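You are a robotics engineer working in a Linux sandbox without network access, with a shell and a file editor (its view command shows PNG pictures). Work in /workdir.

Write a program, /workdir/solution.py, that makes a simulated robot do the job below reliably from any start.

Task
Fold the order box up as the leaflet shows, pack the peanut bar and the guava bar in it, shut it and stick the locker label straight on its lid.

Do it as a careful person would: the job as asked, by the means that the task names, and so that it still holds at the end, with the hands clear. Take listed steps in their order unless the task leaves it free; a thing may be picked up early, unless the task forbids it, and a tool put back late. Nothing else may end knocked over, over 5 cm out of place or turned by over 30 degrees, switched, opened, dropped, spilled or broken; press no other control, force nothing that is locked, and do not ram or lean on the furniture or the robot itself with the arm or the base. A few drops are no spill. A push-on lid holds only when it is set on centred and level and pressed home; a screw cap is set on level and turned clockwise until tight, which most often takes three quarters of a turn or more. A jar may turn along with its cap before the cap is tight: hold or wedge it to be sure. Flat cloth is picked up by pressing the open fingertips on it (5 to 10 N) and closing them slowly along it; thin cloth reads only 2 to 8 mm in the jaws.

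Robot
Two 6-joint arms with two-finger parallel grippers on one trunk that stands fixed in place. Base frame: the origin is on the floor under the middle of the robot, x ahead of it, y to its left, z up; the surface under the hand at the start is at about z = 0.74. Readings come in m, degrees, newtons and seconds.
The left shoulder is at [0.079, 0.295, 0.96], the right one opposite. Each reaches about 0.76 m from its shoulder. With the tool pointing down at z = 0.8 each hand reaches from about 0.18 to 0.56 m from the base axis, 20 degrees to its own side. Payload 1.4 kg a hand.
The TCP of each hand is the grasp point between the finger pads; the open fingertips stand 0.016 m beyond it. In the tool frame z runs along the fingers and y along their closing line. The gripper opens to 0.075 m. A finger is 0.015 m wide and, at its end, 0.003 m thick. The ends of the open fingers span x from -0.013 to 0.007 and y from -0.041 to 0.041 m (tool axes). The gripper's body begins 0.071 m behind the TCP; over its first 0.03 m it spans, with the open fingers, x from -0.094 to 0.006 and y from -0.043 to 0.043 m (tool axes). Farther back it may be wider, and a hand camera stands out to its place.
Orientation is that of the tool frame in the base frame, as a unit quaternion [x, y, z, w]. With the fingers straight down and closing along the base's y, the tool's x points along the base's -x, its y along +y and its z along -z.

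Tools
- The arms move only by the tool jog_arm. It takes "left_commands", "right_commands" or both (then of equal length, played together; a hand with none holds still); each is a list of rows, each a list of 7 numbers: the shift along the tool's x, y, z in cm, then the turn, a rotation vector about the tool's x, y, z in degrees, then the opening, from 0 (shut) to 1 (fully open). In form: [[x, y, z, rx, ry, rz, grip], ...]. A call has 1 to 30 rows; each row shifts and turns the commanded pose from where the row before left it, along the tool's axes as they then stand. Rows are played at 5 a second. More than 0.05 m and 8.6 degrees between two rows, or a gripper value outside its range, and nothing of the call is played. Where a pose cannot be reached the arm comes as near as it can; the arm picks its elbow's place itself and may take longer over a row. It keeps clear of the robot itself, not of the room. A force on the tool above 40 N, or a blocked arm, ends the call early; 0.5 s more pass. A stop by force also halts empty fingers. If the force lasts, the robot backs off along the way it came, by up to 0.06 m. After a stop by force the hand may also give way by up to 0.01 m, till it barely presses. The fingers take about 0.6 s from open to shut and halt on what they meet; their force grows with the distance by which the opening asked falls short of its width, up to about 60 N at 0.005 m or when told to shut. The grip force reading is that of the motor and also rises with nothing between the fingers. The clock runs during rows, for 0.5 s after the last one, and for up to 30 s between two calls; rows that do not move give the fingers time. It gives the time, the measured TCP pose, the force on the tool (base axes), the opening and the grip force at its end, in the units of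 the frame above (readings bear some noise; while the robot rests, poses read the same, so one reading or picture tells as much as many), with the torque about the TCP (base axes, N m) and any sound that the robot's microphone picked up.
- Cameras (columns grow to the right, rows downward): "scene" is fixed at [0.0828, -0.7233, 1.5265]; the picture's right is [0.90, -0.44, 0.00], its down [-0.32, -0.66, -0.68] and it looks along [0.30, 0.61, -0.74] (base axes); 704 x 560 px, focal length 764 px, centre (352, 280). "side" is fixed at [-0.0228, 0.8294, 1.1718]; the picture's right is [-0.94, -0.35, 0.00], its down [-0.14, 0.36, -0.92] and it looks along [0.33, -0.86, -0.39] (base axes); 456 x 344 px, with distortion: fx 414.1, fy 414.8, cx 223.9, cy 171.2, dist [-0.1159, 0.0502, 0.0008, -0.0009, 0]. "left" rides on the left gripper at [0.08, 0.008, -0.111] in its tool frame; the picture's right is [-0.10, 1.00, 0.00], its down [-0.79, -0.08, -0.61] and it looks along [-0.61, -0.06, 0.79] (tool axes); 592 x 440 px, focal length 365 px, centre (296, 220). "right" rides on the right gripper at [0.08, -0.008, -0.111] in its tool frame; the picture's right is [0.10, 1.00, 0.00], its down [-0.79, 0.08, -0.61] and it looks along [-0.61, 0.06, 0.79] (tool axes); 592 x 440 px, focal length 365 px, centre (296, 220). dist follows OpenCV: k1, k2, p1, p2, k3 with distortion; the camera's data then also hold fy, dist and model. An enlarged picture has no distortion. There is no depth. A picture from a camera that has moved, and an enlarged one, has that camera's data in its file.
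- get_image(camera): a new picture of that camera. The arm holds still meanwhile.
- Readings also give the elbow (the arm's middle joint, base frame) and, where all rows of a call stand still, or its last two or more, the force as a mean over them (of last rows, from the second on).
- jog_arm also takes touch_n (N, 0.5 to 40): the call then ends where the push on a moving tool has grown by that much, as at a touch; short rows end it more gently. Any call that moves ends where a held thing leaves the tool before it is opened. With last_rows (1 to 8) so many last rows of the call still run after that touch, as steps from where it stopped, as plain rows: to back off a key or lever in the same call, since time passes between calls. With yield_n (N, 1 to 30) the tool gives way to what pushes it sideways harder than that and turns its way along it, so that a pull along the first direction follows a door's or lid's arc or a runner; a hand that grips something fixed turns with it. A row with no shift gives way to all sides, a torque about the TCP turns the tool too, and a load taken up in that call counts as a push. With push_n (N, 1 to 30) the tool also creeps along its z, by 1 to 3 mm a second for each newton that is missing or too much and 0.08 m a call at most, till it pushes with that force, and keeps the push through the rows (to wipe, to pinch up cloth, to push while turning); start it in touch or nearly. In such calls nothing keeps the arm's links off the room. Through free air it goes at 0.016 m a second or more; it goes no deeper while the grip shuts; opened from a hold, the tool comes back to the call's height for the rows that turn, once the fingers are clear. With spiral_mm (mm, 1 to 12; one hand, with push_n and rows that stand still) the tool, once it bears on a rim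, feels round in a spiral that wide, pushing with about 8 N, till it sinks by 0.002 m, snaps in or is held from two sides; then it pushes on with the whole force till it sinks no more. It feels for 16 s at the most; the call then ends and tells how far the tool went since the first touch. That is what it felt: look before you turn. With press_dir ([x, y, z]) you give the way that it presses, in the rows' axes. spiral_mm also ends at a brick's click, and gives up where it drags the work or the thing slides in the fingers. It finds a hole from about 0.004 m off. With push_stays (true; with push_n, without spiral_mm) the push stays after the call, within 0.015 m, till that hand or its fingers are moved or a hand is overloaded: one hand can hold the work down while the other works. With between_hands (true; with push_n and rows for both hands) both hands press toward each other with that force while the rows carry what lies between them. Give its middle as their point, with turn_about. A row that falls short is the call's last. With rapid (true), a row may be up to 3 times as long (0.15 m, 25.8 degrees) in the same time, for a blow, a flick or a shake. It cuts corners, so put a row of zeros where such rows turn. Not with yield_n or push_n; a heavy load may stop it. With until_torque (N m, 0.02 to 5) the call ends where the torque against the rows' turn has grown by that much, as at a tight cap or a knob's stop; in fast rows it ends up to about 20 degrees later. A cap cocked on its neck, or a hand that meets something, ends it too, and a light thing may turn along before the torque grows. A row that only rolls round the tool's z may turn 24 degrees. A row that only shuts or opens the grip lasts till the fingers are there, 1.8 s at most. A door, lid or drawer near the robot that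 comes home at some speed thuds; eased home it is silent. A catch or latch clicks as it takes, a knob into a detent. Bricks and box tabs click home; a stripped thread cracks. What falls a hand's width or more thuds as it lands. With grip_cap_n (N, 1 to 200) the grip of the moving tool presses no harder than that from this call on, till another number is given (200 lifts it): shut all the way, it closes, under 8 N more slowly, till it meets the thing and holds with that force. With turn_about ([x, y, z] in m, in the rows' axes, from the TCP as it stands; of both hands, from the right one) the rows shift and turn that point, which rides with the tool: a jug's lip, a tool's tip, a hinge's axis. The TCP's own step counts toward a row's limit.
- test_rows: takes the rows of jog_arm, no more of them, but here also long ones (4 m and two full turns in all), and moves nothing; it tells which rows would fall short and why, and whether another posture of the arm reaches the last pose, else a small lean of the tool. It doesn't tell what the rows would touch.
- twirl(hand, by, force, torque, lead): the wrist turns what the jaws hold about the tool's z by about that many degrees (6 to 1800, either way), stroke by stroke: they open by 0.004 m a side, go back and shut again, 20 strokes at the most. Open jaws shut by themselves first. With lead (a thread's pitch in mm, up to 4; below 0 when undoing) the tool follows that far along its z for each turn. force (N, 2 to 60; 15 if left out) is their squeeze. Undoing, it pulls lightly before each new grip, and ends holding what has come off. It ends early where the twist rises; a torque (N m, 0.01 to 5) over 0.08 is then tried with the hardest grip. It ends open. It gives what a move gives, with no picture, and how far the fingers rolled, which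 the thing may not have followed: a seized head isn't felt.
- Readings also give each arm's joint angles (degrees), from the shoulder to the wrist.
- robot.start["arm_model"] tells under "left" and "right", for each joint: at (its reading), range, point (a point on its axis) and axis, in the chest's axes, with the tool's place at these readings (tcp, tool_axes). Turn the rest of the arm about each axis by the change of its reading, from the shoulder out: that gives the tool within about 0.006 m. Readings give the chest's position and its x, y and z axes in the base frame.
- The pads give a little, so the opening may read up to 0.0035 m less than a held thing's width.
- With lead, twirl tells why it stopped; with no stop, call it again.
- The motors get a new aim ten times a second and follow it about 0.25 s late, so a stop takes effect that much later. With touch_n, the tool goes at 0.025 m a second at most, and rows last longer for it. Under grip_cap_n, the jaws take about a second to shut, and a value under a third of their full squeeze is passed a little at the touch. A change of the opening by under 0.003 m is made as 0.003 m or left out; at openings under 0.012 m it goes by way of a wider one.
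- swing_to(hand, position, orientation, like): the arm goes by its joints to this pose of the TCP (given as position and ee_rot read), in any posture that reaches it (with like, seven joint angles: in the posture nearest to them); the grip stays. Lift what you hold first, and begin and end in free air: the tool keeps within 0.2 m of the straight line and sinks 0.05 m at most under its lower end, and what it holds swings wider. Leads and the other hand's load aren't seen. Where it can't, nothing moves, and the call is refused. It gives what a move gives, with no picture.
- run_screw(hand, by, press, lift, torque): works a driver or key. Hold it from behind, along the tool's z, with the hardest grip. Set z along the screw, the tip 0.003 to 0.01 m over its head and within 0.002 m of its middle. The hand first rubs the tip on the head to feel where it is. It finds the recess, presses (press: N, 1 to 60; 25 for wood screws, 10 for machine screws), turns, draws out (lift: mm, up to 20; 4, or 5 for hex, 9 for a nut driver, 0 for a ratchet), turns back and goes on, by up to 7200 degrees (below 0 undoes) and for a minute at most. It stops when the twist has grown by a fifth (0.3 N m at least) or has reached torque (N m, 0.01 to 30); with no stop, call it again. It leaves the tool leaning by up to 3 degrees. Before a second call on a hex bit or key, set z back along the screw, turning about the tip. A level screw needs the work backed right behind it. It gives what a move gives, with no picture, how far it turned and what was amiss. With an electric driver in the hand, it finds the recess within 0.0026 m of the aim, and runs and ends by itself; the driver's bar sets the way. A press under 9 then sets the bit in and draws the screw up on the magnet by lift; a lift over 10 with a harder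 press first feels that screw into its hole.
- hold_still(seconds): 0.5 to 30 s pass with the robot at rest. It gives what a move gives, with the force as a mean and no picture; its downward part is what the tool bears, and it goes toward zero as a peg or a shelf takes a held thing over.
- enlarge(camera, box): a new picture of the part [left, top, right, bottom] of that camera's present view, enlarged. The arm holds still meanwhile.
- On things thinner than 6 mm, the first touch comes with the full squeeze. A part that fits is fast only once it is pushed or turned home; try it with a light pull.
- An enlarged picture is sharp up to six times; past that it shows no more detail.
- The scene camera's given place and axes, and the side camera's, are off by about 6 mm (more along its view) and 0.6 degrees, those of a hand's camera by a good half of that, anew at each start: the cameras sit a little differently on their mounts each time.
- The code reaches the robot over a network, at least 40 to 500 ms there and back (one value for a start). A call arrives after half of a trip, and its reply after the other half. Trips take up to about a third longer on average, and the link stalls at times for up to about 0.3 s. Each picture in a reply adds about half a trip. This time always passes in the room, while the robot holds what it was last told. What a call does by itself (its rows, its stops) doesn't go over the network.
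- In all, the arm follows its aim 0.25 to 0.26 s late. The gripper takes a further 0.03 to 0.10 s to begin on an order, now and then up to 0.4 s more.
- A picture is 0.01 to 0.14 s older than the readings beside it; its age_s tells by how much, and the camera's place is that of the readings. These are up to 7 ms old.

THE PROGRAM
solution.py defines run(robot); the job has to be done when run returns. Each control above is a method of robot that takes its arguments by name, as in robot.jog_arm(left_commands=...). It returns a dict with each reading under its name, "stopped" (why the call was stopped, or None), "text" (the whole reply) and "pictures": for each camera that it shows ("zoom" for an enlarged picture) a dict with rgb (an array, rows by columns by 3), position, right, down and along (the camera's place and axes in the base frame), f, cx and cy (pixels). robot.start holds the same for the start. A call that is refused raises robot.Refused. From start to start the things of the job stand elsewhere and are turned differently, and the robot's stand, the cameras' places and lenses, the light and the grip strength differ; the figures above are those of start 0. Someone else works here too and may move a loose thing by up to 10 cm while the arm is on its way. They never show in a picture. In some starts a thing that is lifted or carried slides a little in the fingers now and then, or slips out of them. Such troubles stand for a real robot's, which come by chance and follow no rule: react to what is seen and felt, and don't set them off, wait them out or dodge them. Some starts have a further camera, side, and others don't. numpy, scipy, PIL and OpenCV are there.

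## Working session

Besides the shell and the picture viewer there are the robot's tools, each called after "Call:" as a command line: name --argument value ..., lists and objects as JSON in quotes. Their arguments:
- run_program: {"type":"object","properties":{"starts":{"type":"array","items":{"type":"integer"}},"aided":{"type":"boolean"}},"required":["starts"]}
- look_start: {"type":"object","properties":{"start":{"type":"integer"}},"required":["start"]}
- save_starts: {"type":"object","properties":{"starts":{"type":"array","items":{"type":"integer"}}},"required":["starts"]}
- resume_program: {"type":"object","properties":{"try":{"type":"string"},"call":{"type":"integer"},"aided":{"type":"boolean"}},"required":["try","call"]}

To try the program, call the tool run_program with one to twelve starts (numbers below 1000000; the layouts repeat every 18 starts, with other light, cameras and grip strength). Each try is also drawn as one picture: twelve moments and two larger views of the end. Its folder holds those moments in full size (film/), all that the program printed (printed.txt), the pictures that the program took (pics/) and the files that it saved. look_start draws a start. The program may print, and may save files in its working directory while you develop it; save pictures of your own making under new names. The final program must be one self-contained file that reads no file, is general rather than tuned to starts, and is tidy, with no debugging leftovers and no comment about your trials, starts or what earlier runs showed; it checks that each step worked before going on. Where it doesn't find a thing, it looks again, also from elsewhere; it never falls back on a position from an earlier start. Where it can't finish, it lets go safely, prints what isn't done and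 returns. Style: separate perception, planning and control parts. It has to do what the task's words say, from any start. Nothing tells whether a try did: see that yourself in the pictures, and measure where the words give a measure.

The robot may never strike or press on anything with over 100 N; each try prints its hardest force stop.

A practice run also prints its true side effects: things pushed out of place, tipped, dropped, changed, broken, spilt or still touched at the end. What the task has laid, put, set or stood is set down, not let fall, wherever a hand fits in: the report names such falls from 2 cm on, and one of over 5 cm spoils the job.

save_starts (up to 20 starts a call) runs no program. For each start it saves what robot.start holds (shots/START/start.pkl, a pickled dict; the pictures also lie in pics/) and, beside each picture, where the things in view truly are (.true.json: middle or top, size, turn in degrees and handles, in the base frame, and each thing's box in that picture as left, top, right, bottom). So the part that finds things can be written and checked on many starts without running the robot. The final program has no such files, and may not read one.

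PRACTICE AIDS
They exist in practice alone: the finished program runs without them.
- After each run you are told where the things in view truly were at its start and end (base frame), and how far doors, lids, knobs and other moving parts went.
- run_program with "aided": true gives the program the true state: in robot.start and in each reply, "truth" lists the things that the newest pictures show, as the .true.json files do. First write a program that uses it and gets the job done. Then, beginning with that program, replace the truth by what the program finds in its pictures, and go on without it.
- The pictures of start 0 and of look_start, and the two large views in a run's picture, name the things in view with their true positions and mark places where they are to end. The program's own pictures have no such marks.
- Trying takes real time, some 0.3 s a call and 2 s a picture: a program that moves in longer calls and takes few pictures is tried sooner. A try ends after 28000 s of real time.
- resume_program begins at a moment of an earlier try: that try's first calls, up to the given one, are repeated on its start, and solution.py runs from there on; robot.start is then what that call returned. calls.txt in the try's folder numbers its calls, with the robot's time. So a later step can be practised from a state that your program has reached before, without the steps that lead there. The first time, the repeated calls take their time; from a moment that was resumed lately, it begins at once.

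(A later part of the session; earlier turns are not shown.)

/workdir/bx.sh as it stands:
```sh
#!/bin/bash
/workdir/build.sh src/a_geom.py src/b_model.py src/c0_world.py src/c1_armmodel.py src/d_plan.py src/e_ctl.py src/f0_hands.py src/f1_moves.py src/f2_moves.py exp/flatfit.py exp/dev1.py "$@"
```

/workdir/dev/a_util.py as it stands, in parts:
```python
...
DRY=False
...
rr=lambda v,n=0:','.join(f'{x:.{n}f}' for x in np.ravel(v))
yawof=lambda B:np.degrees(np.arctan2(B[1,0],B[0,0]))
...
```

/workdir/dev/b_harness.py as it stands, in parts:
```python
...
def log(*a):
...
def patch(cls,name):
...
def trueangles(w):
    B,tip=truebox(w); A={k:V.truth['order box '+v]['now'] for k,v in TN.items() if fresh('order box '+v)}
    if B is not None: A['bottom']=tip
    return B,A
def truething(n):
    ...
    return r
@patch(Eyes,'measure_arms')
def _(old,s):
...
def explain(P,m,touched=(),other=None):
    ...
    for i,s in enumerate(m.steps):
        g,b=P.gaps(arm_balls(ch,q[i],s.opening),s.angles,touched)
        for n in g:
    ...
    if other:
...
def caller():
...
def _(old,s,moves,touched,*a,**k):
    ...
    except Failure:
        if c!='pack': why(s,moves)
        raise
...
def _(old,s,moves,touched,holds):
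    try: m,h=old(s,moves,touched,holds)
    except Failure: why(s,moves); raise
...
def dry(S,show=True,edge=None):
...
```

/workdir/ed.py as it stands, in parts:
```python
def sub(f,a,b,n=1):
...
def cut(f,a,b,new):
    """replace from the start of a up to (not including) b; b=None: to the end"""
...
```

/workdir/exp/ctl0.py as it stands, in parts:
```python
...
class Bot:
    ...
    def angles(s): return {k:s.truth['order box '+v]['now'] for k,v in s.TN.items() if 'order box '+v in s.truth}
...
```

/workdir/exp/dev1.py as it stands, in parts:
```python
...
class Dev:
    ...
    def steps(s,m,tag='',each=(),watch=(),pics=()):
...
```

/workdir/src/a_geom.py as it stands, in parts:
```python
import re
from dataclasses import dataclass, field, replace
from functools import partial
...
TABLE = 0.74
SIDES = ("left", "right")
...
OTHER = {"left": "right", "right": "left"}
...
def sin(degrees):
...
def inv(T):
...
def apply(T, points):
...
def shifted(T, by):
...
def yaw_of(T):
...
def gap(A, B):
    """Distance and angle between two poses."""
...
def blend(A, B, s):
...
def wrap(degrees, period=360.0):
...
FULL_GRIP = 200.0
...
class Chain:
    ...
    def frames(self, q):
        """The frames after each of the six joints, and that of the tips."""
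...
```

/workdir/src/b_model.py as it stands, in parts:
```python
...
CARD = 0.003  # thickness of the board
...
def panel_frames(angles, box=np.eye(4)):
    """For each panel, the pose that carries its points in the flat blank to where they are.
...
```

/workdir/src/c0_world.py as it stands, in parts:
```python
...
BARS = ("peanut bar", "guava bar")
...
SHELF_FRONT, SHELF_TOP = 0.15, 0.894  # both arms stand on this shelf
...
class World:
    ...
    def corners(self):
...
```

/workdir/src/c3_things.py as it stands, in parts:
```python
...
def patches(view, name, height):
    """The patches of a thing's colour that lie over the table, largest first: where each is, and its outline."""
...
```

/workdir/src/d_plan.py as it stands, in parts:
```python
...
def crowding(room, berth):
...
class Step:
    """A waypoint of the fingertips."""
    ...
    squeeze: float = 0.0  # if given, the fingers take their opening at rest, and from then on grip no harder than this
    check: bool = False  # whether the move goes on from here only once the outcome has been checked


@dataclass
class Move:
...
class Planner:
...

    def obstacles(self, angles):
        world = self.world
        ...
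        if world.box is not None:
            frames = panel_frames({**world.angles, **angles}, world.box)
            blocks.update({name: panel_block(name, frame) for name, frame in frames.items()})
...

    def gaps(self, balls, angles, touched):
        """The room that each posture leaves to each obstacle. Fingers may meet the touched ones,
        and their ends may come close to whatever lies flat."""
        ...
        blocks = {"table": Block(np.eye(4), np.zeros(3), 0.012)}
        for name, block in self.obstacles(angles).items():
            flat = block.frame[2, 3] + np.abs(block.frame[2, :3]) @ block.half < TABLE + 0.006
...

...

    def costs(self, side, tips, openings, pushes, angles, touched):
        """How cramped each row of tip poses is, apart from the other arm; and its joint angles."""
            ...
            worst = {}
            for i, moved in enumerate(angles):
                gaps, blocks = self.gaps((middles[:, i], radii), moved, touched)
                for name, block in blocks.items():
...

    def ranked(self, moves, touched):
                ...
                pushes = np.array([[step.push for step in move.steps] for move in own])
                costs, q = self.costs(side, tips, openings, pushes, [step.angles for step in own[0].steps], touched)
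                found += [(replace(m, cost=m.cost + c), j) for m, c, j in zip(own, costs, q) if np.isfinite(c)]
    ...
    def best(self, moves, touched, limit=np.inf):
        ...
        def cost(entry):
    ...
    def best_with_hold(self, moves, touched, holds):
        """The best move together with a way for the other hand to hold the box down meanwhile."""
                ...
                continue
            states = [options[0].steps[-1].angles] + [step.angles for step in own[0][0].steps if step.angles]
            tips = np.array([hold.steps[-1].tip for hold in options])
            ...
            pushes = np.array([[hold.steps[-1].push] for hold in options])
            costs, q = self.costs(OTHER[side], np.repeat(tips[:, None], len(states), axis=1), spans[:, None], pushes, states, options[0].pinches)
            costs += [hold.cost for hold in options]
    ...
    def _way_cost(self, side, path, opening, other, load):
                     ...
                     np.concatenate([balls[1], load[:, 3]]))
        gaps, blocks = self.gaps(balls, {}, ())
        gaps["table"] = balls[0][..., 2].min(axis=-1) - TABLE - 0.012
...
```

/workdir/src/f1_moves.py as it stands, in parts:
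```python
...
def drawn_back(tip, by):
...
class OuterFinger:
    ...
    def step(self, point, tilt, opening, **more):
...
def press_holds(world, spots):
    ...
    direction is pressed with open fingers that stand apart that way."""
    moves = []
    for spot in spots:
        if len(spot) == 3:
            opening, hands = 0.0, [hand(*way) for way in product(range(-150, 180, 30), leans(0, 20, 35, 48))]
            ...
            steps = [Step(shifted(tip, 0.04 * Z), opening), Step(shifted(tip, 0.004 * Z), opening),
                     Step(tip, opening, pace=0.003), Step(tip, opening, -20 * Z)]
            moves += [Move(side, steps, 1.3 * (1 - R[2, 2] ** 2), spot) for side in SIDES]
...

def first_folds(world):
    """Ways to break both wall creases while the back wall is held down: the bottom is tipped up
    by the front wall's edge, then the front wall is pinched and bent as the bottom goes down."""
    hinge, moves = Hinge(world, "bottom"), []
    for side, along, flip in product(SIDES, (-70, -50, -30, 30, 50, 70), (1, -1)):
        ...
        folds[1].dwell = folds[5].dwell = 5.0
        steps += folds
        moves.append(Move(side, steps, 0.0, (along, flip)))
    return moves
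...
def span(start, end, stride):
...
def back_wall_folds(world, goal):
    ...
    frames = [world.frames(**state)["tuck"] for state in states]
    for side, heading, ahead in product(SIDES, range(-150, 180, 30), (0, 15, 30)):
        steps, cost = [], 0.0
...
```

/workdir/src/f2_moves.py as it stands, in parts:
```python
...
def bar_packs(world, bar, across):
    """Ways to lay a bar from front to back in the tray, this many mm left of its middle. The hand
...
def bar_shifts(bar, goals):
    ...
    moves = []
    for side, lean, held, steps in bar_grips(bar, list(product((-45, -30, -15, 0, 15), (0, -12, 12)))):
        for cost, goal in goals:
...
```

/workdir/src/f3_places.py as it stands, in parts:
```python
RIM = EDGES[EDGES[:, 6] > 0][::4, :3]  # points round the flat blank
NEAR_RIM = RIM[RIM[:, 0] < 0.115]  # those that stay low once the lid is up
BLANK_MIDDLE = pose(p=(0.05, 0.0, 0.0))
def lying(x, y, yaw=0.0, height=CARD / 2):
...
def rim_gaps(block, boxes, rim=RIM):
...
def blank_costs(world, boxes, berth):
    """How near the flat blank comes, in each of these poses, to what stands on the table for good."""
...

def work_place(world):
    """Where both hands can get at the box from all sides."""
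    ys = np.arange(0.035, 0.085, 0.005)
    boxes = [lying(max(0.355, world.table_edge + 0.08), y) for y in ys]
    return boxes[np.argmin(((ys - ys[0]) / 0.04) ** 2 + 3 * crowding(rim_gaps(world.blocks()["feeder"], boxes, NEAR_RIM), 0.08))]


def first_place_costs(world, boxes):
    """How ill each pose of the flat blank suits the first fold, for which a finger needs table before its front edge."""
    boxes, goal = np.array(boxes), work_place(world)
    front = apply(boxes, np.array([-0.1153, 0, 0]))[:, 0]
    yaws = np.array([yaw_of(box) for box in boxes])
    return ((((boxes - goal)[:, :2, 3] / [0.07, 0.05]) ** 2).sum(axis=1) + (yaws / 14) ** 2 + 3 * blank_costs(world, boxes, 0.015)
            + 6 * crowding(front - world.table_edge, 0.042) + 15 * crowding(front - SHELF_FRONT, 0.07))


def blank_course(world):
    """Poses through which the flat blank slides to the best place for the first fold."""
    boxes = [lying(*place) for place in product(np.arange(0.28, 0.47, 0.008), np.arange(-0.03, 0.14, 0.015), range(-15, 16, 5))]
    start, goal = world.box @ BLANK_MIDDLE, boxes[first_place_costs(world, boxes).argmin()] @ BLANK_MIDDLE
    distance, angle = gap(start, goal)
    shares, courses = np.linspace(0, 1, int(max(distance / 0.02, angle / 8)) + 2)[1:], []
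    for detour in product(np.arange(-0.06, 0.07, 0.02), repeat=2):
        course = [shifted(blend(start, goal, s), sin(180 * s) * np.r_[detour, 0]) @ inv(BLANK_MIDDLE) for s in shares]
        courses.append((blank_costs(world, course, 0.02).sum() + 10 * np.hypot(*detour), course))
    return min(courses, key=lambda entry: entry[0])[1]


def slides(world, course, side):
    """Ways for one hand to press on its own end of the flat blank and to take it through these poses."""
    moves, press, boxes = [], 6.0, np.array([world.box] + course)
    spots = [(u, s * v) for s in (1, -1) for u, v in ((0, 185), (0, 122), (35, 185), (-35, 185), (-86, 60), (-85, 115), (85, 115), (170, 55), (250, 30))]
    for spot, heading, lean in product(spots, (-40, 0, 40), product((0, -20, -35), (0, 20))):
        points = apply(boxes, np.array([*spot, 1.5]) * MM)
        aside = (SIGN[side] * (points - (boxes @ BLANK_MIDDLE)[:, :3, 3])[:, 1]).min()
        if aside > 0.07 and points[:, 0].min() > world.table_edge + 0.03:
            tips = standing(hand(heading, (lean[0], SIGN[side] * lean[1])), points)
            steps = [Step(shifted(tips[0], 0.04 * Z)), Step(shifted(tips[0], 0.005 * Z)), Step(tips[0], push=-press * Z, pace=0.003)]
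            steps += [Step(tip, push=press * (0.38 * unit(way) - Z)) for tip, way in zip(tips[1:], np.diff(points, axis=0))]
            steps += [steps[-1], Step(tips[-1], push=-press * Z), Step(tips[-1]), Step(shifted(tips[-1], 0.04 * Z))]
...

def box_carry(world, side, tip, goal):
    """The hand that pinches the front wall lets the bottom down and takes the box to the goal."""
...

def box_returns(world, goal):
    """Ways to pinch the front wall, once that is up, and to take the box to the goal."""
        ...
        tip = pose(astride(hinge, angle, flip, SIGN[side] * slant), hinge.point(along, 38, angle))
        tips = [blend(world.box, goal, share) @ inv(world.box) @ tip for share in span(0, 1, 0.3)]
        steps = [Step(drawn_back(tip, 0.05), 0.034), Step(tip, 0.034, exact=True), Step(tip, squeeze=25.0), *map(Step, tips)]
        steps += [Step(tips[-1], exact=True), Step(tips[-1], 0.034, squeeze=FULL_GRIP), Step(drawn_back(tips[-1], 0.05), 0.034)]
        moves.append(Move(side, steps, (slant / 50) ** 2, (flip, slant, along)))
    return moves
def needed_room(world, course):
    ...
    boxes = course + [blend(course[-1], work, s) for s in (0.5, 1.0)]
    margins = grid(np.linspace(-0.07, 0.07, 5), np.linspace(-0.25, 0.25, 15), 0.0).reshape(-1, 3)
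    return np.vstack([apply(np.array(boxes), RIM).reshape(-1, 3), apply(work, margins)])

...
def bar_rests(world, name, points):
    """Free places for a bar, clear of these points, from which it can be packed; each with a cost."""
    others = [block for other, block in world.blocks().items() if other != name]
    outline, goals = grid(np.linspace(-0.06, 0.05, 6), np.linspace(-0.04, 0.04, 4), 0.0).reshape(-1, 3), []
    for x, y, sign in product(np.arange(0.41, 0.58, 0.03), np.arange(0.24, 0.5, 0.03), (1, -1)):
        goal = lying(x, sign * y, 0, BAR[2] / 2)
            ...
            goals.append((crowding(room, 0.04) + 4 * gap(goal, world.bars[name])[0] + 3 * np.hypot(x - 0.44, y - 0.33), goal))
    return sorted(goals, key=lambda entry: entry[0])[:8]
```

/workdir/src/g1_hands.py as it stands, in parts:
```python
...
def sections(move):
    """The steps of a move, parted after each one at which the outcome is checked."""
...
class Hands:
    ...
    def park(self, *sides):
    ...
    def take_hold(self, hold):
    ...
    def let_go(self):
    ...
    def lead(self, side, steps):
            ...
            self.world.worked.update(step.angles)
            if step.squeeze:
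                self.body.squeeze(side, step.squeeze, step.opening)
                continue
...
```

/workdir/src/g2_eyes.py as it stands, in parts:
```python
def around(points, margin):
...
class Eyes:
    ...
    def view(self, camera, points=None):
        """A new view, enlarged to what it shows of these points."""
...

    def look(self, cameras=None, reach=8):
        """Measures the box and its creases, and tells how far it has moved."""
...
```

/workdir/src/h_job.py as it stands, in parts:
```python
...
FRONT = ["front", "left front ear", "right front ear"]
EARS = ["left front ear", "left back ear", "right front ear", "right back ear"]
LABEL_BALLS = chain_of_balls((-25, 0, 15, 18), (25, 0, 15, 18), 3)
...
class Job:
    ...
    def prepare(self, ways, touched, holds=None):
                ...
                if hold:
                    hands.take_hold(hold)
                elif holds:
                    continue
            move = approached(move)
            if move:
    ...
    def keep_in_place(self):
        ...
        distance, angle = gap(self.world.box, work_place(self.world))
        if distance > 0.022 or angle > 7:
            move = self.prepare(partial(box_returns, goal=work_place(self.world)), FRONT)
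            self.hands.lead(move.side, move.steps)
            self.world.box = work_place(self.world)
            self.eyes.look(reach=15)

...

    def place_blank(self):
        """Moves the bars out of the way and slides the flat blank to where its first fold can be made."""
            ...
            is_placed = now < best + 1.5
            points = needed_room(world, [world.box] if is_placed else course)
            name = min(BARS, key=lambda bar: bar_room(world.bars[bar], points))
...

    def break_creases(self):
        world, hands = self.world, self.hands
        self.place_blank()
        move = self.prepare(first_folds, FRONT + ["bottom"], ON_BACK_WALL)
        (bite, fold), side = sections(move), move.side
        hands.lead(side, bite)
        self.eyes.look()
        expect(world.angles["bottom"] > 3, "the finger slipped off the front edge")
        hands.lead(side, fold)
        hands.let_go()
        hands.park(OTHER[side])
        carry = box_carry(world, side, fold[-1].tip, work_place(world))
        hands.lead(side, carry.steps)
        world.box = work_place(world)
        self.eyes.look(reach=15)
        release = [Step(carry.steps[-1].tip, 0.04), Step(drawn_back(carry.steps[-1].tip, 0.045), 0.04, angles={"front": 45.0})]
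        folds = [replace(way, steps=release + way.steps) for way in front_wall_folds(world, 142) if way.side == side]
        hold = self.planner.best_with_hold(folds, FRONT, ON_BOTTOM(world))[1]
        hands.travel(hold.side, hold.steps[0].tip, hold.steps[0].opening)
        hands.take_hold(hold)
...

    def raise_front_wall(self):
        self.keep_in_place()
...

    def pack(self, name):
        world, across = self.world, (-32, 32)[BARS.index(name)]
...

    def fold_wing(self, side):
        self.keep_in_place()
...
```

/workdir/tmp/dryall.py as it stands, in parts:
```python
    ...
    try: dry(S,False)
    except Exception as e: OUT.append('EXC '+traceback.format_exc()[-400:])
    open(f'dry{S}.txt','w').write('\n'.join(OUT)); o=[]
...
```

```bash
cd /workdir && python3 - <<'E'
from ed import *
f='src/f3_places.py'
cut(f,'def work_place','def slides','''def work_place(world):
    """Where both hands can get at the box from all sides. While the lid lies back, it needs room before the leaflet."""
    xs, ys = np.arange(0.352, 0.39, 0.004), np.arange(0.03, 0.108, 0.005)
    boxes = np.array([lying(x, y) for x, y in product(xs, ys)])
    is_open, blocks = world.angles["back"] < 60, world.blocks()
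    costs = ((((0.374 if is_open else 0.386, 0.03) - boxes[:, :2, 3]) / (0.02, 0.05)) ** 2).sum(axis=1)
    costs += 14 * crowding(rim_gaps(blocks["feeder"], boxes, NEAR_RIM), 0.1)
    if is_open and "leaflet" in blocks:
        costs += crowding(rim_gaps(blocks["leaflet"], boxes), 0.04) + 300 * np.maximum(0, -rim_gaps(blocks["leaflet"], boxes))
    return boxes[costs.argmin()]


def first_place_costs(world, boxes):
    """How ill each pose of the flat blank suits the first fold, for which a finger needs table before its front edge."""
    boxes, goal = np.array(boxes), work_place(world)
    front = apply(boxes, np.array([[-0.1153, -0.06, 0], [-0.1153, 0.06, 0]]))[..., 0]
    yaws = np.array([yaw_of(box) for box in boxes])
    return ((((boxes - goal)[:, :2, 3] / [0.07, 0.05]) ** 2).sum(axis=1) + (yaws / 16) ** 2 + 4 * blank_costs(world, boxes, 0.015)
            + 6 * crowding(front.mean(axis=1) - world.table_edge, 0.042) + 60 * crowding(front.max(axis=1) - SHELF_FRONT, 0.075))


def first_places(world):
    """The poses of the flat blank that promise most for the first fold."""
    boxes = [lying(*place) for place in product(np.arange(0.3, 0.47, 0.008), np.arange(-0.03, 0.16, 0.03), range(-24, 25, 8))]
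    return [boxes[i] for i in np.argsort(first_place_costs(world, boxes))[:14]]


def blank_course(world, goal):
    """Poses through which the flat blank slides to the goal."""
    start, goal = world.box @ BLANK_MIDDLE, goal @ BLANK_MIDDLE
    distance, angle = gap(start, goal)
    shares, courses = np.linspace(0, 1, int(max(distance / 0.02, angle / 8)) + 2)[1:], []
    for detour in product(np.arange(-0.06, 0.07, 0.02), repeat=2):
        course = [shifted(blend(start, goal, s), sin(180 * s) * np.r_[detour, 0]) @ inv(BLANK_MIDDLE) for s in shares]
        courses.append((blank_costs(world, course, 0.02).sum() + 10 * np.hypot(*detour), course))
    return min(courses, key=lambda entry: entry[0])[1]


''')
cut(f,'def box_carry','def box_returns','')
sub(f,'''    return np.vstack([apply(np.array(boxes), RIM)''','''    return np.vstack([apply(np.array(boxes), RIM)''')
sub(f,'np.linspace(-0.07, 0.07, 5), np.linspace(-0.25, 0.25, 15)','np.linspace(-0.07, 0.09, 6), np.linspace(-0.26, 0.26, 15)')
sub(f,'np.arange(0.41, 0.58, 0.03)','np.arange(0.32, 0.58, 0.03)')
sub(f,'''    return sorted(goals, key=lambda entry: entry[0])[:8]''','''    goals.sort(key=lambda entry: entry[0])
    near = [(cost + 5, goal) for cost, goal in goals if goal[0, 3] < 0.4]
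    return [entry for entry in goals if entry[1][0, 3] > 0.4][:7] + near[:3]''')
sub(f,'clear of these points, from which it can be packed; each with a cost.','clear of these points, each with a cost. From those near the robot it can\'t be packed.')
f='src/f1_moves.py'
sub(f,'def first_folds(world):','def first_folds(world, goal):')
sub(f,'pinched and bent as the bottom goes down."""','pinched and bent as the bottom goes down.\n    Without the hold, the hand then takes the box to the goal."""')
sub(f,'''        steps += folds
        moves.append(Move(side, steps, 0.0, (along, flip)))''','''        folds[-1].check = True
        held = inv(world.frames(**states[-1])["front"]) @ folds[-1].tip
        tipped, level = {"bottom": 15.0, "front": 50.0, "back": 15.0}, {"bottom": 0.0, "front": 62.0, "back": 30.0}
        steps += folds + [Step(panel_frames(state, blend(world.box, goal, share))["front"] @ held, angles=state)
                          for share, state in ((0.1, tipped), (0.5, {**level, "bottom": 4.0}), (1.0, level))]
        steps += [Step(steps[-1].tip, 0.04), Step(drawn_back(steps[-1].tip, 0.045), 0.04, angles={**level, "front": 47.0})]
        moves.append(Move(side, steps, (along / 80) ** 2, (along, flip)))''')
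sub(f,'''    moves = []
    for spot in spots:
''','''    moves, tipped = [], world.angles["bottom"]
    for spot in spots:
        level = {"bottom": 0.0, "back": world.angles["back"] + tipped} if tipped > 4 and spot[0] < 56 else {}
''')
sub(f,'Step(tip, opening, -20 * Z)]','Step(tip, opening, -20 * Z, level)]')
sub(f,'range(-150, 180, 30), (0, 15, 30)):','range(-150, 180, 30), (0, 15, 30, 42)):')
sub('src/f2_moves.py','(-45, -30, -15, 0, 15), (0, -12, 12)','(-45, -30, -15, 0, 15, 25), (0, -12, 12)')
f='src/h_job.py'
sub(f,'''                    hands.take_hold(hold)
                elif holds:
                    continue
''','''                    hands.take_hold(hold)
                if (holds and not hold) or "bottom" in world.worked:
                    continue
''')
sub(f,'distance > 0.022 or angle > 7','distance > 0.02 or angle > 6')
cut(f,'    def place_blank','            points = needed_room','''    def first_place_cost(self, box):
        world = copy(self.world)
        world.box, world.bars = box, {}
        try:
            move, _ = Planner(world, self.hands.arms).best_with_hold(first_folds(world, work_place(world)), BITTEN, ON_BACK_WALL(world))
        except Failure:
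            return np.inf
        return move.cost + first_place_costs(world, [box])[0]

    def place_blank(self):
        """Moves the bars out of the way and slides the flat blank to where its first fold can be made."""
        world = self.world
        goal = min(first_places(world), key=self.first_place_cost)
        for strokes in range(14):
            course = blank_course(world, goal)
            is_placed = self.first_place_cost(world.box) < self.first_place_cost(goal) + 1.5 + 0.3 * strokes
''')
cut(f,'    def break_creases','    def raise_front_wall','''    def break_creases(self):
        world, hands = self.world, self.hands
        self.place_blank()
        goal = work_place(world)
        move = self.prepare(partial(first_folds, goal=goal), BITTEN, ON_BACK_WALL)
        bite, fold, carry = sections(move)
        hands.lead(move.side, bite)
        self.eyes.look()
        expect(world.angles["bottom"] > 2, "the finger slipped off the front edge")
        hands.lead(move.side, fold)
        hands.let_go()
        hands.park(OTHER[move.side])
        self.eyes.look()
        expect(world.angles["bottom"] > 20, "the front wall isn't in the fingers")
        hands.lead(move.side, carry)
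        world.box = goal
        self.eyes.look(reach=15)

''')
sub(f,'EARS = [','BITTEN = FRONT + ["bottom"]\nEARS = [')
sub('src/a_geom.py','from dataclasses','from copy import copy\nfrom dataclasses')
cut(f,'    def pack(self','    def fold_wing','''    def can_pack(self, name, across):
        try:
            return self.planner.best(bar_packs(self.world, self.world.bars[name], across), [name]).cost < 5
        except Failure:
            return False

    def pack(self, name):
        world, across = self.world, (-32, 32)[BARS.index(name)]
        self.keep_in_place()
        self.hands.park(*SIDES)
        world.bars.update({bar: self.eyes.locate(bar, place) for bar, place in world.bars.items()})
        for _ in range(2):
            if not self.can_pack(name, across):
                self.shift_bar(name, around(world.corners(), 0.04) * [1, 1, 0] + TABLE * Z)
        self.carry_bar(name, partial(bar_packs, world, across=across), into_box=True)
        expect(self.eyes.is_in_box(name), "the %s isn't seen in the box" % name)
        del world.bars[name]

''')
sub('src/g2_eyes.py','    def look(self','''    def is_in_box(self, name):
        for camera in in_turn(SIDES, self.fixed, self._elsewhere()):
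            for place, _ in patches(self.view(camera, around(self.world.box[:3, 3], 0.12)), name, TABLE + CARD + BAR[2])[:1]:
                if (np.abs((inv(self.world.box) @ place)[:2, 3]) < (0.05, 0.078)).all():
                    return True
        return False

    def look(self''')
sub('dev/b_harness.py',"c!='pack'","c!='can_pack'",2)
sub('dev/b_harness.py','''    try: m,h=old(s,moves,touched,holds)''','''    if caller()=='first_place_cost': return old(s,moves,touched,holds)
    try: m,h=old(s,moves,touched,holds)''')
sub('dev/b_harness.py','''    if B is not None: A['bottom']=tip''','''    if B is not None: A['bottom']=tip
    if 'back' in A: A['back']-=tip''')
E
cat > dryall.sh <<'E'
cd /workdir; export OMP_NUM_THREADS=1 OPENBLAS_NUM_THREADS=1; (python3 off.py tmp/dryall.py ${1:-0 1 2 3 4 5 6 7 8} > tmp/d1.txt &  python3 off.py tmp/dryall.py ${2:-9 10 11 12 13 14 15 16 17} > tmp/d2.txt; wait); cat tmp/d1.txt tmp/d2.txt
E
chmod +x dryall.sh; time ./dryall.sh
```

```text
S0 shifts 2 slides 1 EXC )),place=v.place,white=s.white[camera],doubt=v.doubt); V.views.append(v) if hasattr(V,'views') else 0; return v
  File "/workdir/src/g2_eyes.py", line 33, in view
    picture = self.body.call("enlarge", camera=camera, box=[int(a) for a in (*low, *high)])["pictures"]["zoom"]
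              ~~~~~~~~~~~~~~~~~~~~~~~~~~~~~~~~~~~~~~~~~~~~~~~~~~~~~~~~~~~~~~~~~~~~~~~~~~~~~^^^^^^^^^^^^
KeyError: 'pictures'

   # first_folds L (-30, 1) c10.8 ARM:20@25 | hold R (100, -75, 1.5) c0.4  margin5
   # side_rolls L (-1, 24, -10) c5.9 tuck:2@14 ARM:16@12 | hold R (32, 2) c0.4 OWN:9@0
  EXC )),place=v.place,white=s.white[camera],doubt=v.doubt); V.views.append(v) if hasattr(V,'views') else 0; return v
  File "/workdir/src/g2_eyes.py", 
S1 shifts 1 slides 1 EXC )),place=v.place,white=s.white[camera],doubt=v.doubt); V.views.append(v) if hasattr(V,'views') else 0; return v
  File "/workdir/src/g2_eyes.py", line 33, in view
    picture = self.body.call("enlarge", camera=camera, box=[int(a) for a in (*low, *high)])["pictures"]["zoom"]
              ~~~~~~~~~~~~~~~~~~~~~~~~~~~~~~~~~~~~~~~~~~~~~~~~~~~~~~~~~~~~~~~~~~~~~~~~~~~~~^^^^^^^^^^^^
KeyError: 'pictures'

   # first_folds L (-30, 1) c13.2 shelf:14@13 ARM:9@25 OWN:12@13 | hold R (100, -75, 1.5) c0.4 
   # back_wall_folds L (-60, 15) c9.3 leaflet:-3@2 lw:5@2 | hold R (10, -190, 1.5, 0) c0.3 
  EXC )),place=v.place,white=s.white[camera],doubt=v.doubt); V.views.append(v) if hasattr(V,'views') else 0; return v
  File "/workdir/src/g2_eyes.py", 
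S2 shifts 2 slides 5 EXC )),place=v.place,white=s.white[camera],doubt=v.doubt); V.views.append(v) if hasattr(V,'views') else 0; return v
  File "/workdir/src/g2_eyes.py", line 33, in view
    picture = self.body.call("enlarge", camera=camera, box=[int(a) for a in (*low, *high)])["pictures"]["zoom"]
              ~~~~~~~~~~~~~~~~~~~~~~~~~~~~~~~~~~~~~~~~~~~~~~~~~~~~~~~~~~~~~~~~~~~~~~~~~~~~~^^^^^^^^^^^^
KeyError: 'pictures'

   # first_folds L (-30, 1) c10.7  | hold R (100, -75, 1.5) c0.4  margin2
  EXC )),place=v.place,white=s.white[camera],doubt=v.doubt); V.views.append(v) if hasattr(V,'views') else 0; return v
  File "/workdir/src/g2_eyes.py", 
S3 shifts 0 slides 1 EXC )),place=v.place,white=s.white[camera],doubt=v.doubt); V.views.append(v) if hasattr(V,'views') else 0; return v
  File "/workdir/src/g2_eyes.py", line 33, in view
    picture = self.body.call("enlarge", camera=camera, box=[int(a) for a in (*low, *high)])["pictures"]["zoom"]
              ~~~~~~~~~~~~~~~~~~~~~~~~~~~~~~~~~~~~~~~~~~~~~~~~~~~~~~~~~~~~~~~~~~~~~~~~~~~~~^^^^^^^^^^^^
KeyError: 'pictures'

   # first_folds L (-30, 1) c11.2  | hold R (100, -75, 1.5) c0.4  margin1
   # back_wall_folds R (60, 15) c5.2 feeder:11@0 rw:5@2 | hold L (10, 190, 1.5, 0) c0.3 
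   # side_rolls L (-1, 24, -10) c5.1 tuck:-1@14 ARM:20@12 | hold R (32, 2) c0.4 OWN:12@0
  EXC )),place=v.place,white=s.white[camera],doubt=v.doubt); V.views.append(v) if hasattr(V,'views') else 0; return v
  File "/workdir/src/g2_eyes.py", 
S4 shifts 1 slides 1 EXC )),place=v.place,white=s.white[camera],doubt=v.doubt); V.views.append(v) if hasattr(V,'views') else 0; return v
  File "/workdir/src/g2_eyes.py", line 33, in view
    picture = self.body.call("enlarge", camera=camera, box=[int(a) for a in (*low, *high)])["pictures"]["zoom"]
              ~~~~~~~~~~~~~~~~~~~~~~~~~~~~~~~~~~~~~~~~~~~~~~~~~~~~~~~~~~~~~~~~~~~~~~~~~~~~~^^^^^^^^^^^^
KeyError: 'pictures'

   # first_folds L (-30, 1) c10.7 ARM:21@25 | hold R (100, -75, 1.5) c0.4  margin6
     WAY right 7.3 park
   # side_rolls L (-1, 24, -10) c4.8 tuck:2@13 ARM:17@12 | hold R (32, 2) c0.4 OWN:13@0
  EXC )),place=v.place,white=s.white[camera],doubt=v.doubt); V.views.append(v) if hasattr(V,'views') else 0; return v
  File "/workdir/src/g2_eyes.py", 
S5 shifts 0 slides 1 EXC )),place=v.place,white=s.white[camera],doubt=v.doubt); V.views.append(v) if hasattr(V,'views') else 0; return v
  File "/workdir/src/g2_eyes.py", line 33, in view
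    picture = self.body.call("enlarge", camera=camera, box=[int(a) for a in (*low, *high)])["pictures"]["zoom"]
              ~~~~~~~~~~~~~~~~~~~~~~~~~~~~~~~~~~~~~~~~~~~~~~~~~~~~~~~~~~~~~~~~~~~~~~~~~~~~~^^^^^^^^^^^^
KeyError: 'pictures'

   # first_folds L (-30, 1) c11.1  | hold R (100, -75, 1.5) c0.4  margin1
   # side_rolls L (-1, 24, -10) c5.3 tuck:0@12 ARM:19@12 | hold R (32, 2) c0.4 OWN:11@0
  EXC )),place=v.place,white=s.white[camera],doubt=v.doubt); V.views.append(v) if hasattr(V,'views') else 0; return v
  File "/workdir/src/g2_eyes.py", 
S6 shifts 1 slides 1 EXC )),place=v.place,white=s.white[camera],doubt=v.doubt); V.views.append(v) if hasattr(V,'views') else 0; return v
  File "/workdir/src/g2_eyes.py", line 33, in view
    picture = self.body.call("enlarge", camera=camera, box=[int(a) for a in (*low, *high)])["pictures"]["zoom"]
              ~~~~~~~~~~~~~~~~~~~~~~~~~~~~~~~~~~~~~~~~~~~~~~~~~~~~~~~~~~~~~~~~~~~~~~~~~~~~~^^^^^^^^^^^^
KeyError: 'pictures'

   # first_folds L (70, 1) c11.0 ARM:20@25 | hold R (100, 40, 1.5) c0.7 
  EXC )),place=v.place,white=s.white[camera],doubt=v.doubt); V.views.append(v) if hasattr(V,'views') else 0; return v
  File "/workdir/src/g2_eyes.py", 
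S7 shifts 2 slides 2 EXC )),place=v.place,white=s.white[camera],doubt=v.doubt); V.views.append(v) if hasattr(V,'views') else 0; return v
  File "/workdir/src/g2_eyes.py", line 33, in view
    picture = self.body.call("enlarge", camera=camera, box=[int(a) for a in (*low, *high)])["pictures"]["zoom"]
              ~~~~~~~~~~~~~~~~~~~~~~~~~~~~~~~~~~~~~~~~~~~~~~~~~~~~~~~~~~~~~~~~~~~~~~~~~~~~~^^^^^^^^^^^^
KeyError: 'pictures'

   # first_folds L (-30, 1) c10.7 ARM:21@25 | hold R (100, -75, 1.5) c0.4  margin6
   # side_rolls L (-1, 24, -10) c4.8 tuck:2@13 ARM:17@12 | hold R (32, 2) c0.4 OWN:13@0
  EXC )),place=v.place,white=s.white[camera],doubt=v.doubt); V.views.append(v) if hasattr(V,'views') else 0; return v
  File "/workdir/src/g2_eyes.py", 
S8 shifts 1 slides 1 EXC )),place=v.place,white=s.white[camera],doubt=v.doubt); V.views.append(v) if hasattr(V,'views') else 0; return v
  File "/workdir/src/g2_eyes.py", line 33, in view
    picture = self.body.call("enlarge", camera=camera, box=[int(a) for a in (*low, *high)])["pictures"]["zoom"]
              ~~~~~~~~~~~~~~~~~~~~~~~~~~~~~~~~~~~~~~~~~~~~~~~~~~~~~~~~~~~~~~~~~~~~~~~~~~~~~^^^^^^^^^^^^
KeyError: 'pictures'

   # first_folds L (70, 1) c13.2 ARM:20@25 | hold R (100, 40, 1.5) c0.4 
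   # back_wall_folds R (90, 0) c9.1 leaflet:-5@2 | hold L (10, 190, 1.5, 0) c0.3 
  EXC )),place=v.place,white=s.white[camera],doubt=v.doubt); V.views.append(v) if hasattr(V,'views') else 0; return v
  File "/workdir/src/g2_eyes.py", 
S9 shifts 1 slides 2 EXC )),place=v.place,white=s.white[camera],doubt=v.doubt); V.views.append(v) if hasattr(V,'views') else 0; return v
  File "/workdir/src/g2_eyes.py", line 33, in view
    picture = self.body.call("enlarge", camera=camera, box=[int(a) for a in (*low, *high)])["pictures"]["zoom"]
              ~~~~~~~~~~~~~~~~~~~~~~~~~~~~~~~~~~~~~~~~~~~~~~~~~~~~~~~~~~~~~~~~~~~~~~~~~~~~~^^^^^^^^^^^^
KeyError: 'pictures'

   # first_folds L (-30, 1) c11.0 ARM:20@25 | hold R (100, -75, 1.5) c0.4  margin4
  EXC )),place=v.place,white=s.white[camera],doubt=v.doubt); V.views.append(v) if hasattr(V,'views') else 0; return v
  File "/workdir/src/g2_eyes.py", 
S10 shifts 1 slides 1 EXC )),place=v.place,white=s.white[camera],doubt=v.doubt); V.views.append(v) if hasattr(V,'views') else 0; return v
  File "/workdir/src/g2_eyes.py", line 33, in view
    picture = self.body.call("enlarge", camera=camera, box=[int(a) for a in (*low, *high)])["pictures"]["zoom"]
              ~~~~~~~~~~~~~~~~~~~~~~~~~~~~~~~~~~~~~~~~~~~~~~~~~~~~~~~~~~~~~~~~~~~~~~~~~~~~~^^^^^^^^^^^^
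KeyError: 'pictures'

   # first_folds L (-30, 1) c12.5 ARM:9@25 | hold R (100, -75, 1.5) c0.7 
   # side_rolls L (-1, 24, -10) c4.7 tuck:-4@15 | hold R (32, 2) c0.4 OWN:13@0
  EXC )),place=v.place,white=s.white[camera],doubt=v.doubt); V.views.append(v) if hasattr(V,'views') else 0; return v
  File "/workdir/src/g2_eyes.py", 
S11 shifts 0 slides 1 EXC )),place=v.place,white=s.white[camera],doubt=v.doubt); V.views.append(v) if hasattr(V,'views') else 0; return v
  File "/workdir/src/g2_eyes.py", line 33, in view
    picture = self.body.call("enlarge", camera=camera, box=[int(a) for a in (*low, *high)])["pictures"]["zoom"]
              ~~~~~~~~~~~~~~~~~~~~~~~~~~~~~~~~~~~~~~~~~~~~~~~~~~~~~~~~~~~~~~~~~~~~~~~~~~~~~^^^^^^^^^^^^
KeyError: 'pictures'

   # first_folds L (-30, 1) c9.0 ARM:13@25 | hold R (100, -75, 1.5) c0.7 
   # side_rolls R (1, 24, -10) c6.2 feeder:-3@1 | hold L (-10, 88.0, 59.6) c0.2 
  EXC )),place=v.place,white=s.white[camera],doubt=v.doubt); V.views.append(v) if hasattr(V,'views') else 0; return v
  File "/workdir/src/g2_eyes.py", 
S12 shifts 0 slides 1 EXC )),place=v.place,white=s.white[camera],doubt=v.doubt); V.views.append(v) if hasattr(V,'views') else 0; return v
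  File "/workdir/src/g2_eyes.py", line 33, in view
    picture = self.body.call("enlarge", camera=camera, box=[int(a) for a in (*low, *high)])["pictures"]["zoom"]
              ~~~~~~~~~~~~~~~~~~~~~~~~~~~~~~~~~~~~~~~~~~~~~~~~~~~~~~~~~~~~~~~~~~~~~~~~~~~~~^^^^^^^^^^^^
KeyError: 'pictures'

   # first_folds L (-30, 1) c10.8  | hold R (100, -75, 1.5) c0.4  margin1
   # ear_folds R (-15, 0) c5.2 feeder:3@1 rfe:-7@7 | hold same
   # side_rolls L (-1, 24, -10) c4.7 tuck:1@14 ARM:17@12 | hold R (32, 2) c0.4 OWN:13@0
  EXC )),place=v.place,white=s.white[camera],doubt=v.doubt); V.views.append(v) if hasattr(V,'views') else 0; return v
  File "/workdir/src/g2_eyes.py", 
S13 shifts 2 slides 2 EXC )),place=v.place,white=s.white[camera],doubt=v.doubt); V.views.append(v) if hasattr(V,'views') else 0; return v
  File "/workdir/src/g2_eyes.py", line 33, in view
    picture = self.body.call("enlarge", camera=camera, box=[int(a) for a in (*low, *high)])["pictures"]["zoom"]
              ~~~~~~~~~~~~~~~~~~~~~~~~~~~~~~~~~~~~~~~~~~~~~~~~~~~~~~~~~~~~~~~~~~~~~~~~~~~~~^^^^^^^^^^^^
KeyError: 'pictures'

   # first_folds L (-30, 1) c11.7  | hold R (100, -75, 1.5) c0.4 
   # side_rolls L (-1, 24, -10) c4.8 tuck:2@13 ARM:17@12 | hold R (32, 2) c0.4 OWN:13@0
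  EXC )),place=v.place,white=s.white[camera],doubt=v.doubt); V.views.append(v) if hasattr(V,'views') else 0; return v
  File "/workdir/src/g2_eyes.py", 
S14 shifts 0 slides 2 EXC )),place=v.place,white=s.white[camera],doubt=v.doubt); V.views.append(v) if hasattr(V,'views') else 0; return v
  File "/workdir/src/g2_eyes.py", line 33, in view
    picture = self.body.call("enlarge", camera=camera, box=[int(a) for a in (*low, *high)])["pictures"]["zoom"]
              ~~~~~~~~~~~~~~~~~~~~~~~~~~~~~~~~~~~~~~~~~~~~~~~~~~~~~~~~~~~~~~~~~~~~~~~~~~~~~^^^^^^^^^^^^
KeyError: 'pictures'

   # first_folds L (-30, 1) c10.3  | hold R (100, -75, 1.5) c0.4  margin4
   # side_rolls L (-1, 24, -10) c4.8 tuck:2@13 ARM:17@12 | hold R (32, 2) c0.4 OWN:13@0
  EXC )),place=v.place,white=s.white[camera],doubt=v.doubt); V.views.append(v) if hasattr(V,'views') else 0; return v
  File "/workdir/src/g2_eyes.py", 
S15 shifts 0 slides 1 EXC )),place=v.place,white=s.white[camera],doubt=v.doubt); V.views.append(v) if hasattr(V,'views') else 0; return v
  File "/workdir/src/g2_eyes.py", line 33, in view
    picture = self.body.call("enlarge", camera=camera, box=[int(a) for a in (*low, *high)])["pictures"]["zoom"]
              ~~~~~~~~~~~~~~~~~~~~~~~~~~~~~~~~~~~~~~~~~~~~~~~~~~~~~~~~~~~~~~~~~~~~~~~~~~~~~^^^^^^^^^^^^
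KeyError: 'pictures'

   # first_folds L (-30, 1) c10.3  | hold R (100, -75, 1.5) c0.4  margin4
   # side_rolls L (-1, 24, -10) c4.8 tuck:2@13 ARM:17@12 | hold R (32, 2) c0.4 OWN:13@0
  EXC )),place=v.place,white=s.white[camera],doubt=v.doubt); V.views.append(v) if hasattr(V,'views') else 0; return v
  File "/workdir/src/g2_eyes.py", 
S16 shifts 2 slides 2 EXC )),place=v.place,white=s.white[camera],doubt=v.doubt); V.views.append(v) if hasattr(V,'views') else 0; return v
  File "/workdir/src/g2_eyes.py", line 33, in view
    picture = self.body.call("enlarge", camera=camera, box=[int(a) for a in (*low, *high)])["pictures"]["zoom"]
              ~~~~~~~~~~~~~~~~~~~~~~~~~~~~~~~~~~~~~~~~~~~~~~~~~~~~~~~~~~~~~~~~~~~~~~~~~~~~~^^^^^^^^^^^^
KeyError: 'pictures'

   # first_folds L (70, 1) c12.3  | hold R (100, 40, 1.5) c0.4 
   # back_wall_folds R (90, 0) c6.6 leaflet:1@2 | hold L (10, 190, 1.5, 0) c0.3 
  EXC )),place=v.place,white=s.white[camera],doubt=v.doubt); V.views.append(v) if hasattr(V,'views') else 0; return v
  File "/workdir/src/g2_eyes.py", 
S17 shifts 3 slides 1 EXC )),place=v.place,white=s.white[camera],doubt=v.doubt); V.views.append(v) if hasattr(V,'views') else 0; return v
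  File "/workdir/src/g2_eyes.py", line 33, in view
    picture = self.body.call("enlarge", camera=camera, box=[int(a) for a in (*low, *high)])["pictures"]["zoom"]
              ~~~~~~~~~~~~~~~~~~~~~~~~~~~~~~~~~~~~~~~~~~~~~~~~~~~~~~~~~~~~~~~~~~~~~~~~~~~~~^^^^^^^^^^^^
KeyError: 'pictures'

   # first_folds L (70, 1) c10.9 ARM:20@25 | hold R (100, 40, 1.5) c0.7 
   # side_lifts R (1, 0) c4.8 feeder:1@12 rw:5@16 | hold L (-10, 88.0, 59.6) c0.0 
   # side_rolls R (1, 24, -10) c6.0 feeder:-3@1 | hold L (-10, 88.0, 59.6) c0.2 
   # bar_shifts L ((25, 0), ([0.32, 0.3 ])) c6.8 
  EXC )),place=v.place,white=s.white[camera],doubt=v.doubt); V.views.append(v) if hasattr(V,'views') else 0; return v
  File "/workdir/src/g2_eyes.py", 
real	8m15.126s
user	12m25.653s
sys	3m6.523s
```

```bash
cd /workdir && python3 - <<'E'
from ed import *
f='src/d_plan.py'
sub(f,'''has been checked
''','''has been checked
    box: np.ndarray = None  # where the box is by then, if it is taken along
''')
sub(f,'''    def obstacles(self, angles):''','''    def obstacles(self, step):''')
sub(f,'panel_frames({**world.angles, **angles}, world.box)','panel_frames({**world.angles, **step.angles}, world.box if step.box is None else step.box)')
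sub(f,'def gaps(self, balls, angles, touched):','def gaps(self, balls, step, touched):')
sub(f,'to each obstacle. Fingers','to each obstacle at a step. Fingers')
sub(f,'self.obstacles(angles)','self.obstacles(step)')
sub(f,'pushes, angles, touched):','pushes, steps, touched):')
sub(f,'''for i, moved in enumerate(angles):
                gaps, blocks = self.gaps((middles[:, i], radii), moved, touched)''','''for i, step in enumerate(steps):
                gaps, blocks = self.gaps((middles[:, min(i, middles.shape[1] - 1)], radii), step, touched)''')
sub(f,'[step.angles for step in own[0].steps], touched)','own[0].steps, touched)')
sub(f,'states = [options[0].steps[-1].angles] + [step.angles for step in own[0][0].steps if step.angles]','states = options[0].steps[-1:] + [step for step in own[0][0].steps if step.angles and step.box is None]')
sub(f,'np.repeat(tips[:, None], len(states), axis=1)','tips[:, None]')
sub(f,'self.gaps(balls, {}, ())','self.gaps(balls, Step(None), ())')
sub('src/g1_hands.py','''            if step.squeeze:
                self.body''','''            if step.box is not None:
                self.world.box = step.box
            if step.squeeze:
                self.body''')
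f='src/f1_moves.py'
cut(f,'        steps += folds + [Step(panel','        moves.append(Move(side, steps, (along / 80)','''        steps += folds
        for share, state in ((0.1, tipped), (0.5, {**level, "bottom": 4.0}), (1.0, level)):
            box = blend(world.box, goal, share)
            steps.append(Step(panel_frames(state, box)["front"] @ held, angles=state, box=box))
        steps += [replace(steps[-1], opening=0.04), Step(drawn_back(steps[-1].tip, 0.04), 0.04, angles={**level, "front": 47.0}, box=goal)]
''')
f='src/f3_places.py'
cut(f,'        tips = [blend(world.box, goal, share) @ inv','        moves.append(Move(side, steps, (slant / 50)','''        boxes = [blend(world.box, goal, share) for share in span(0, 1, 0.3)]
        steps = [Step(drawn_back(tip, 0.05), 0.034), Step(tip, 0.034, exact=True), Step(tip, squeeze=25.0)]
        steps += [Step(box @ inv(world.box) @ tip, box=box) for box in boxes]
        last = steps[-1]
        steps += [replace(last, exact=True), replace(last, opening=0.034, squeeze=FULL_GRIP), Step(drawn_back(last.tip, 0.05), 0.034, box=goal)]
''')
sub('src/h_job.py','''        world.box = goal
''','')
sub('src/h_job.py','''            self.world.box = work_place(self.world)
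''','')
sub('src/h_job.py','''        goal = min(first_places(world), key=self.first_place_cost)
''','''        least, goal = min(((self.first_place_cost(box), box) for box in first_places(world)), key=lambda entry: entry[0])
''')
sub('src/h_job.py','self.first_place_cost(goal) + 1.5','least + 1.5')
sub('dev/b_harness.py','s.opening),s.angles,touched)','s.opening),s,touched)')
sub('dev/b_harness.py',"@patch(Eyes,'measure_arms')","""@patch(Eyes,'is_in_box')
def _(old,s,n):
    if DRY: return True
    r=old(s,n); t=V.truth[n]; log('   in box',r,rr(apply(inv(s.world.box)@V.G,t['centre'])*1e3),'yaw %.0f'%wrap(t['yaw']+90-yawof(s.world.box),180),'tilt',t['tilt']); return r
@patch(Eyes,'measure_arms')""")
sub('tmp/dryall.py',"traceback.format_exc()[-400:]","repr(e)+str(traceback.extract_tb(e.__traceback__)[-1])")
sub('tmp/dryall.py',">4.5",">5.5")
sub('tmp/dryall.py',"o[:8]","o[:4]")
E
export MALLOC_MMAP_THRESHOLD_=1000000000 MALLOC_TRIM_THRESHOLD_=1000000000; sed -i 's/export OMP/export MALLOC_MMAP_THRESHOLD_=1000000000 MALLOC_TRIM_THRESHOLD_=1000000000 OMP/' dryall.sh; time ./dryall.sh 1 10;  python3 off.py <<'E'
import cProfile,pstats
STOP=2
cProfile.runctx('dry(4,False)',globals(),{},'p.prof'); s=pstats.Stats('p.prof')
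for k,v in sorted(s.stats.items(),key=lambda e:-e[1][2])[:6]: print(k[2],k[1],v[0],'%.1f %.1f'%(v[2],v[3]))
E
```

```text
S1 shifts 2 slides 2 t=864 calls 279
   # back_wall_folds L (-60, 15) c9.3 leaflet:-3@2 lw:5@2 | hold R (10, -190, 1.5, 0) c0.3 
S10 shifts 2 slides 0 t=822 calls 261
ball_gaps 41 699 16.0 18.1
gaps 22 24272 2.9 4.7
<method 'reduce' of 'numpy.ufunc' objects> 0 110180 2.4 2.4
apply 66 59033 1.5 1.7
rot 46 173651 1.1 2.0
pose 56 297713 0.7 1.6
real	0m37.546s
user	1m0.420s
sys	0m0.446s
```

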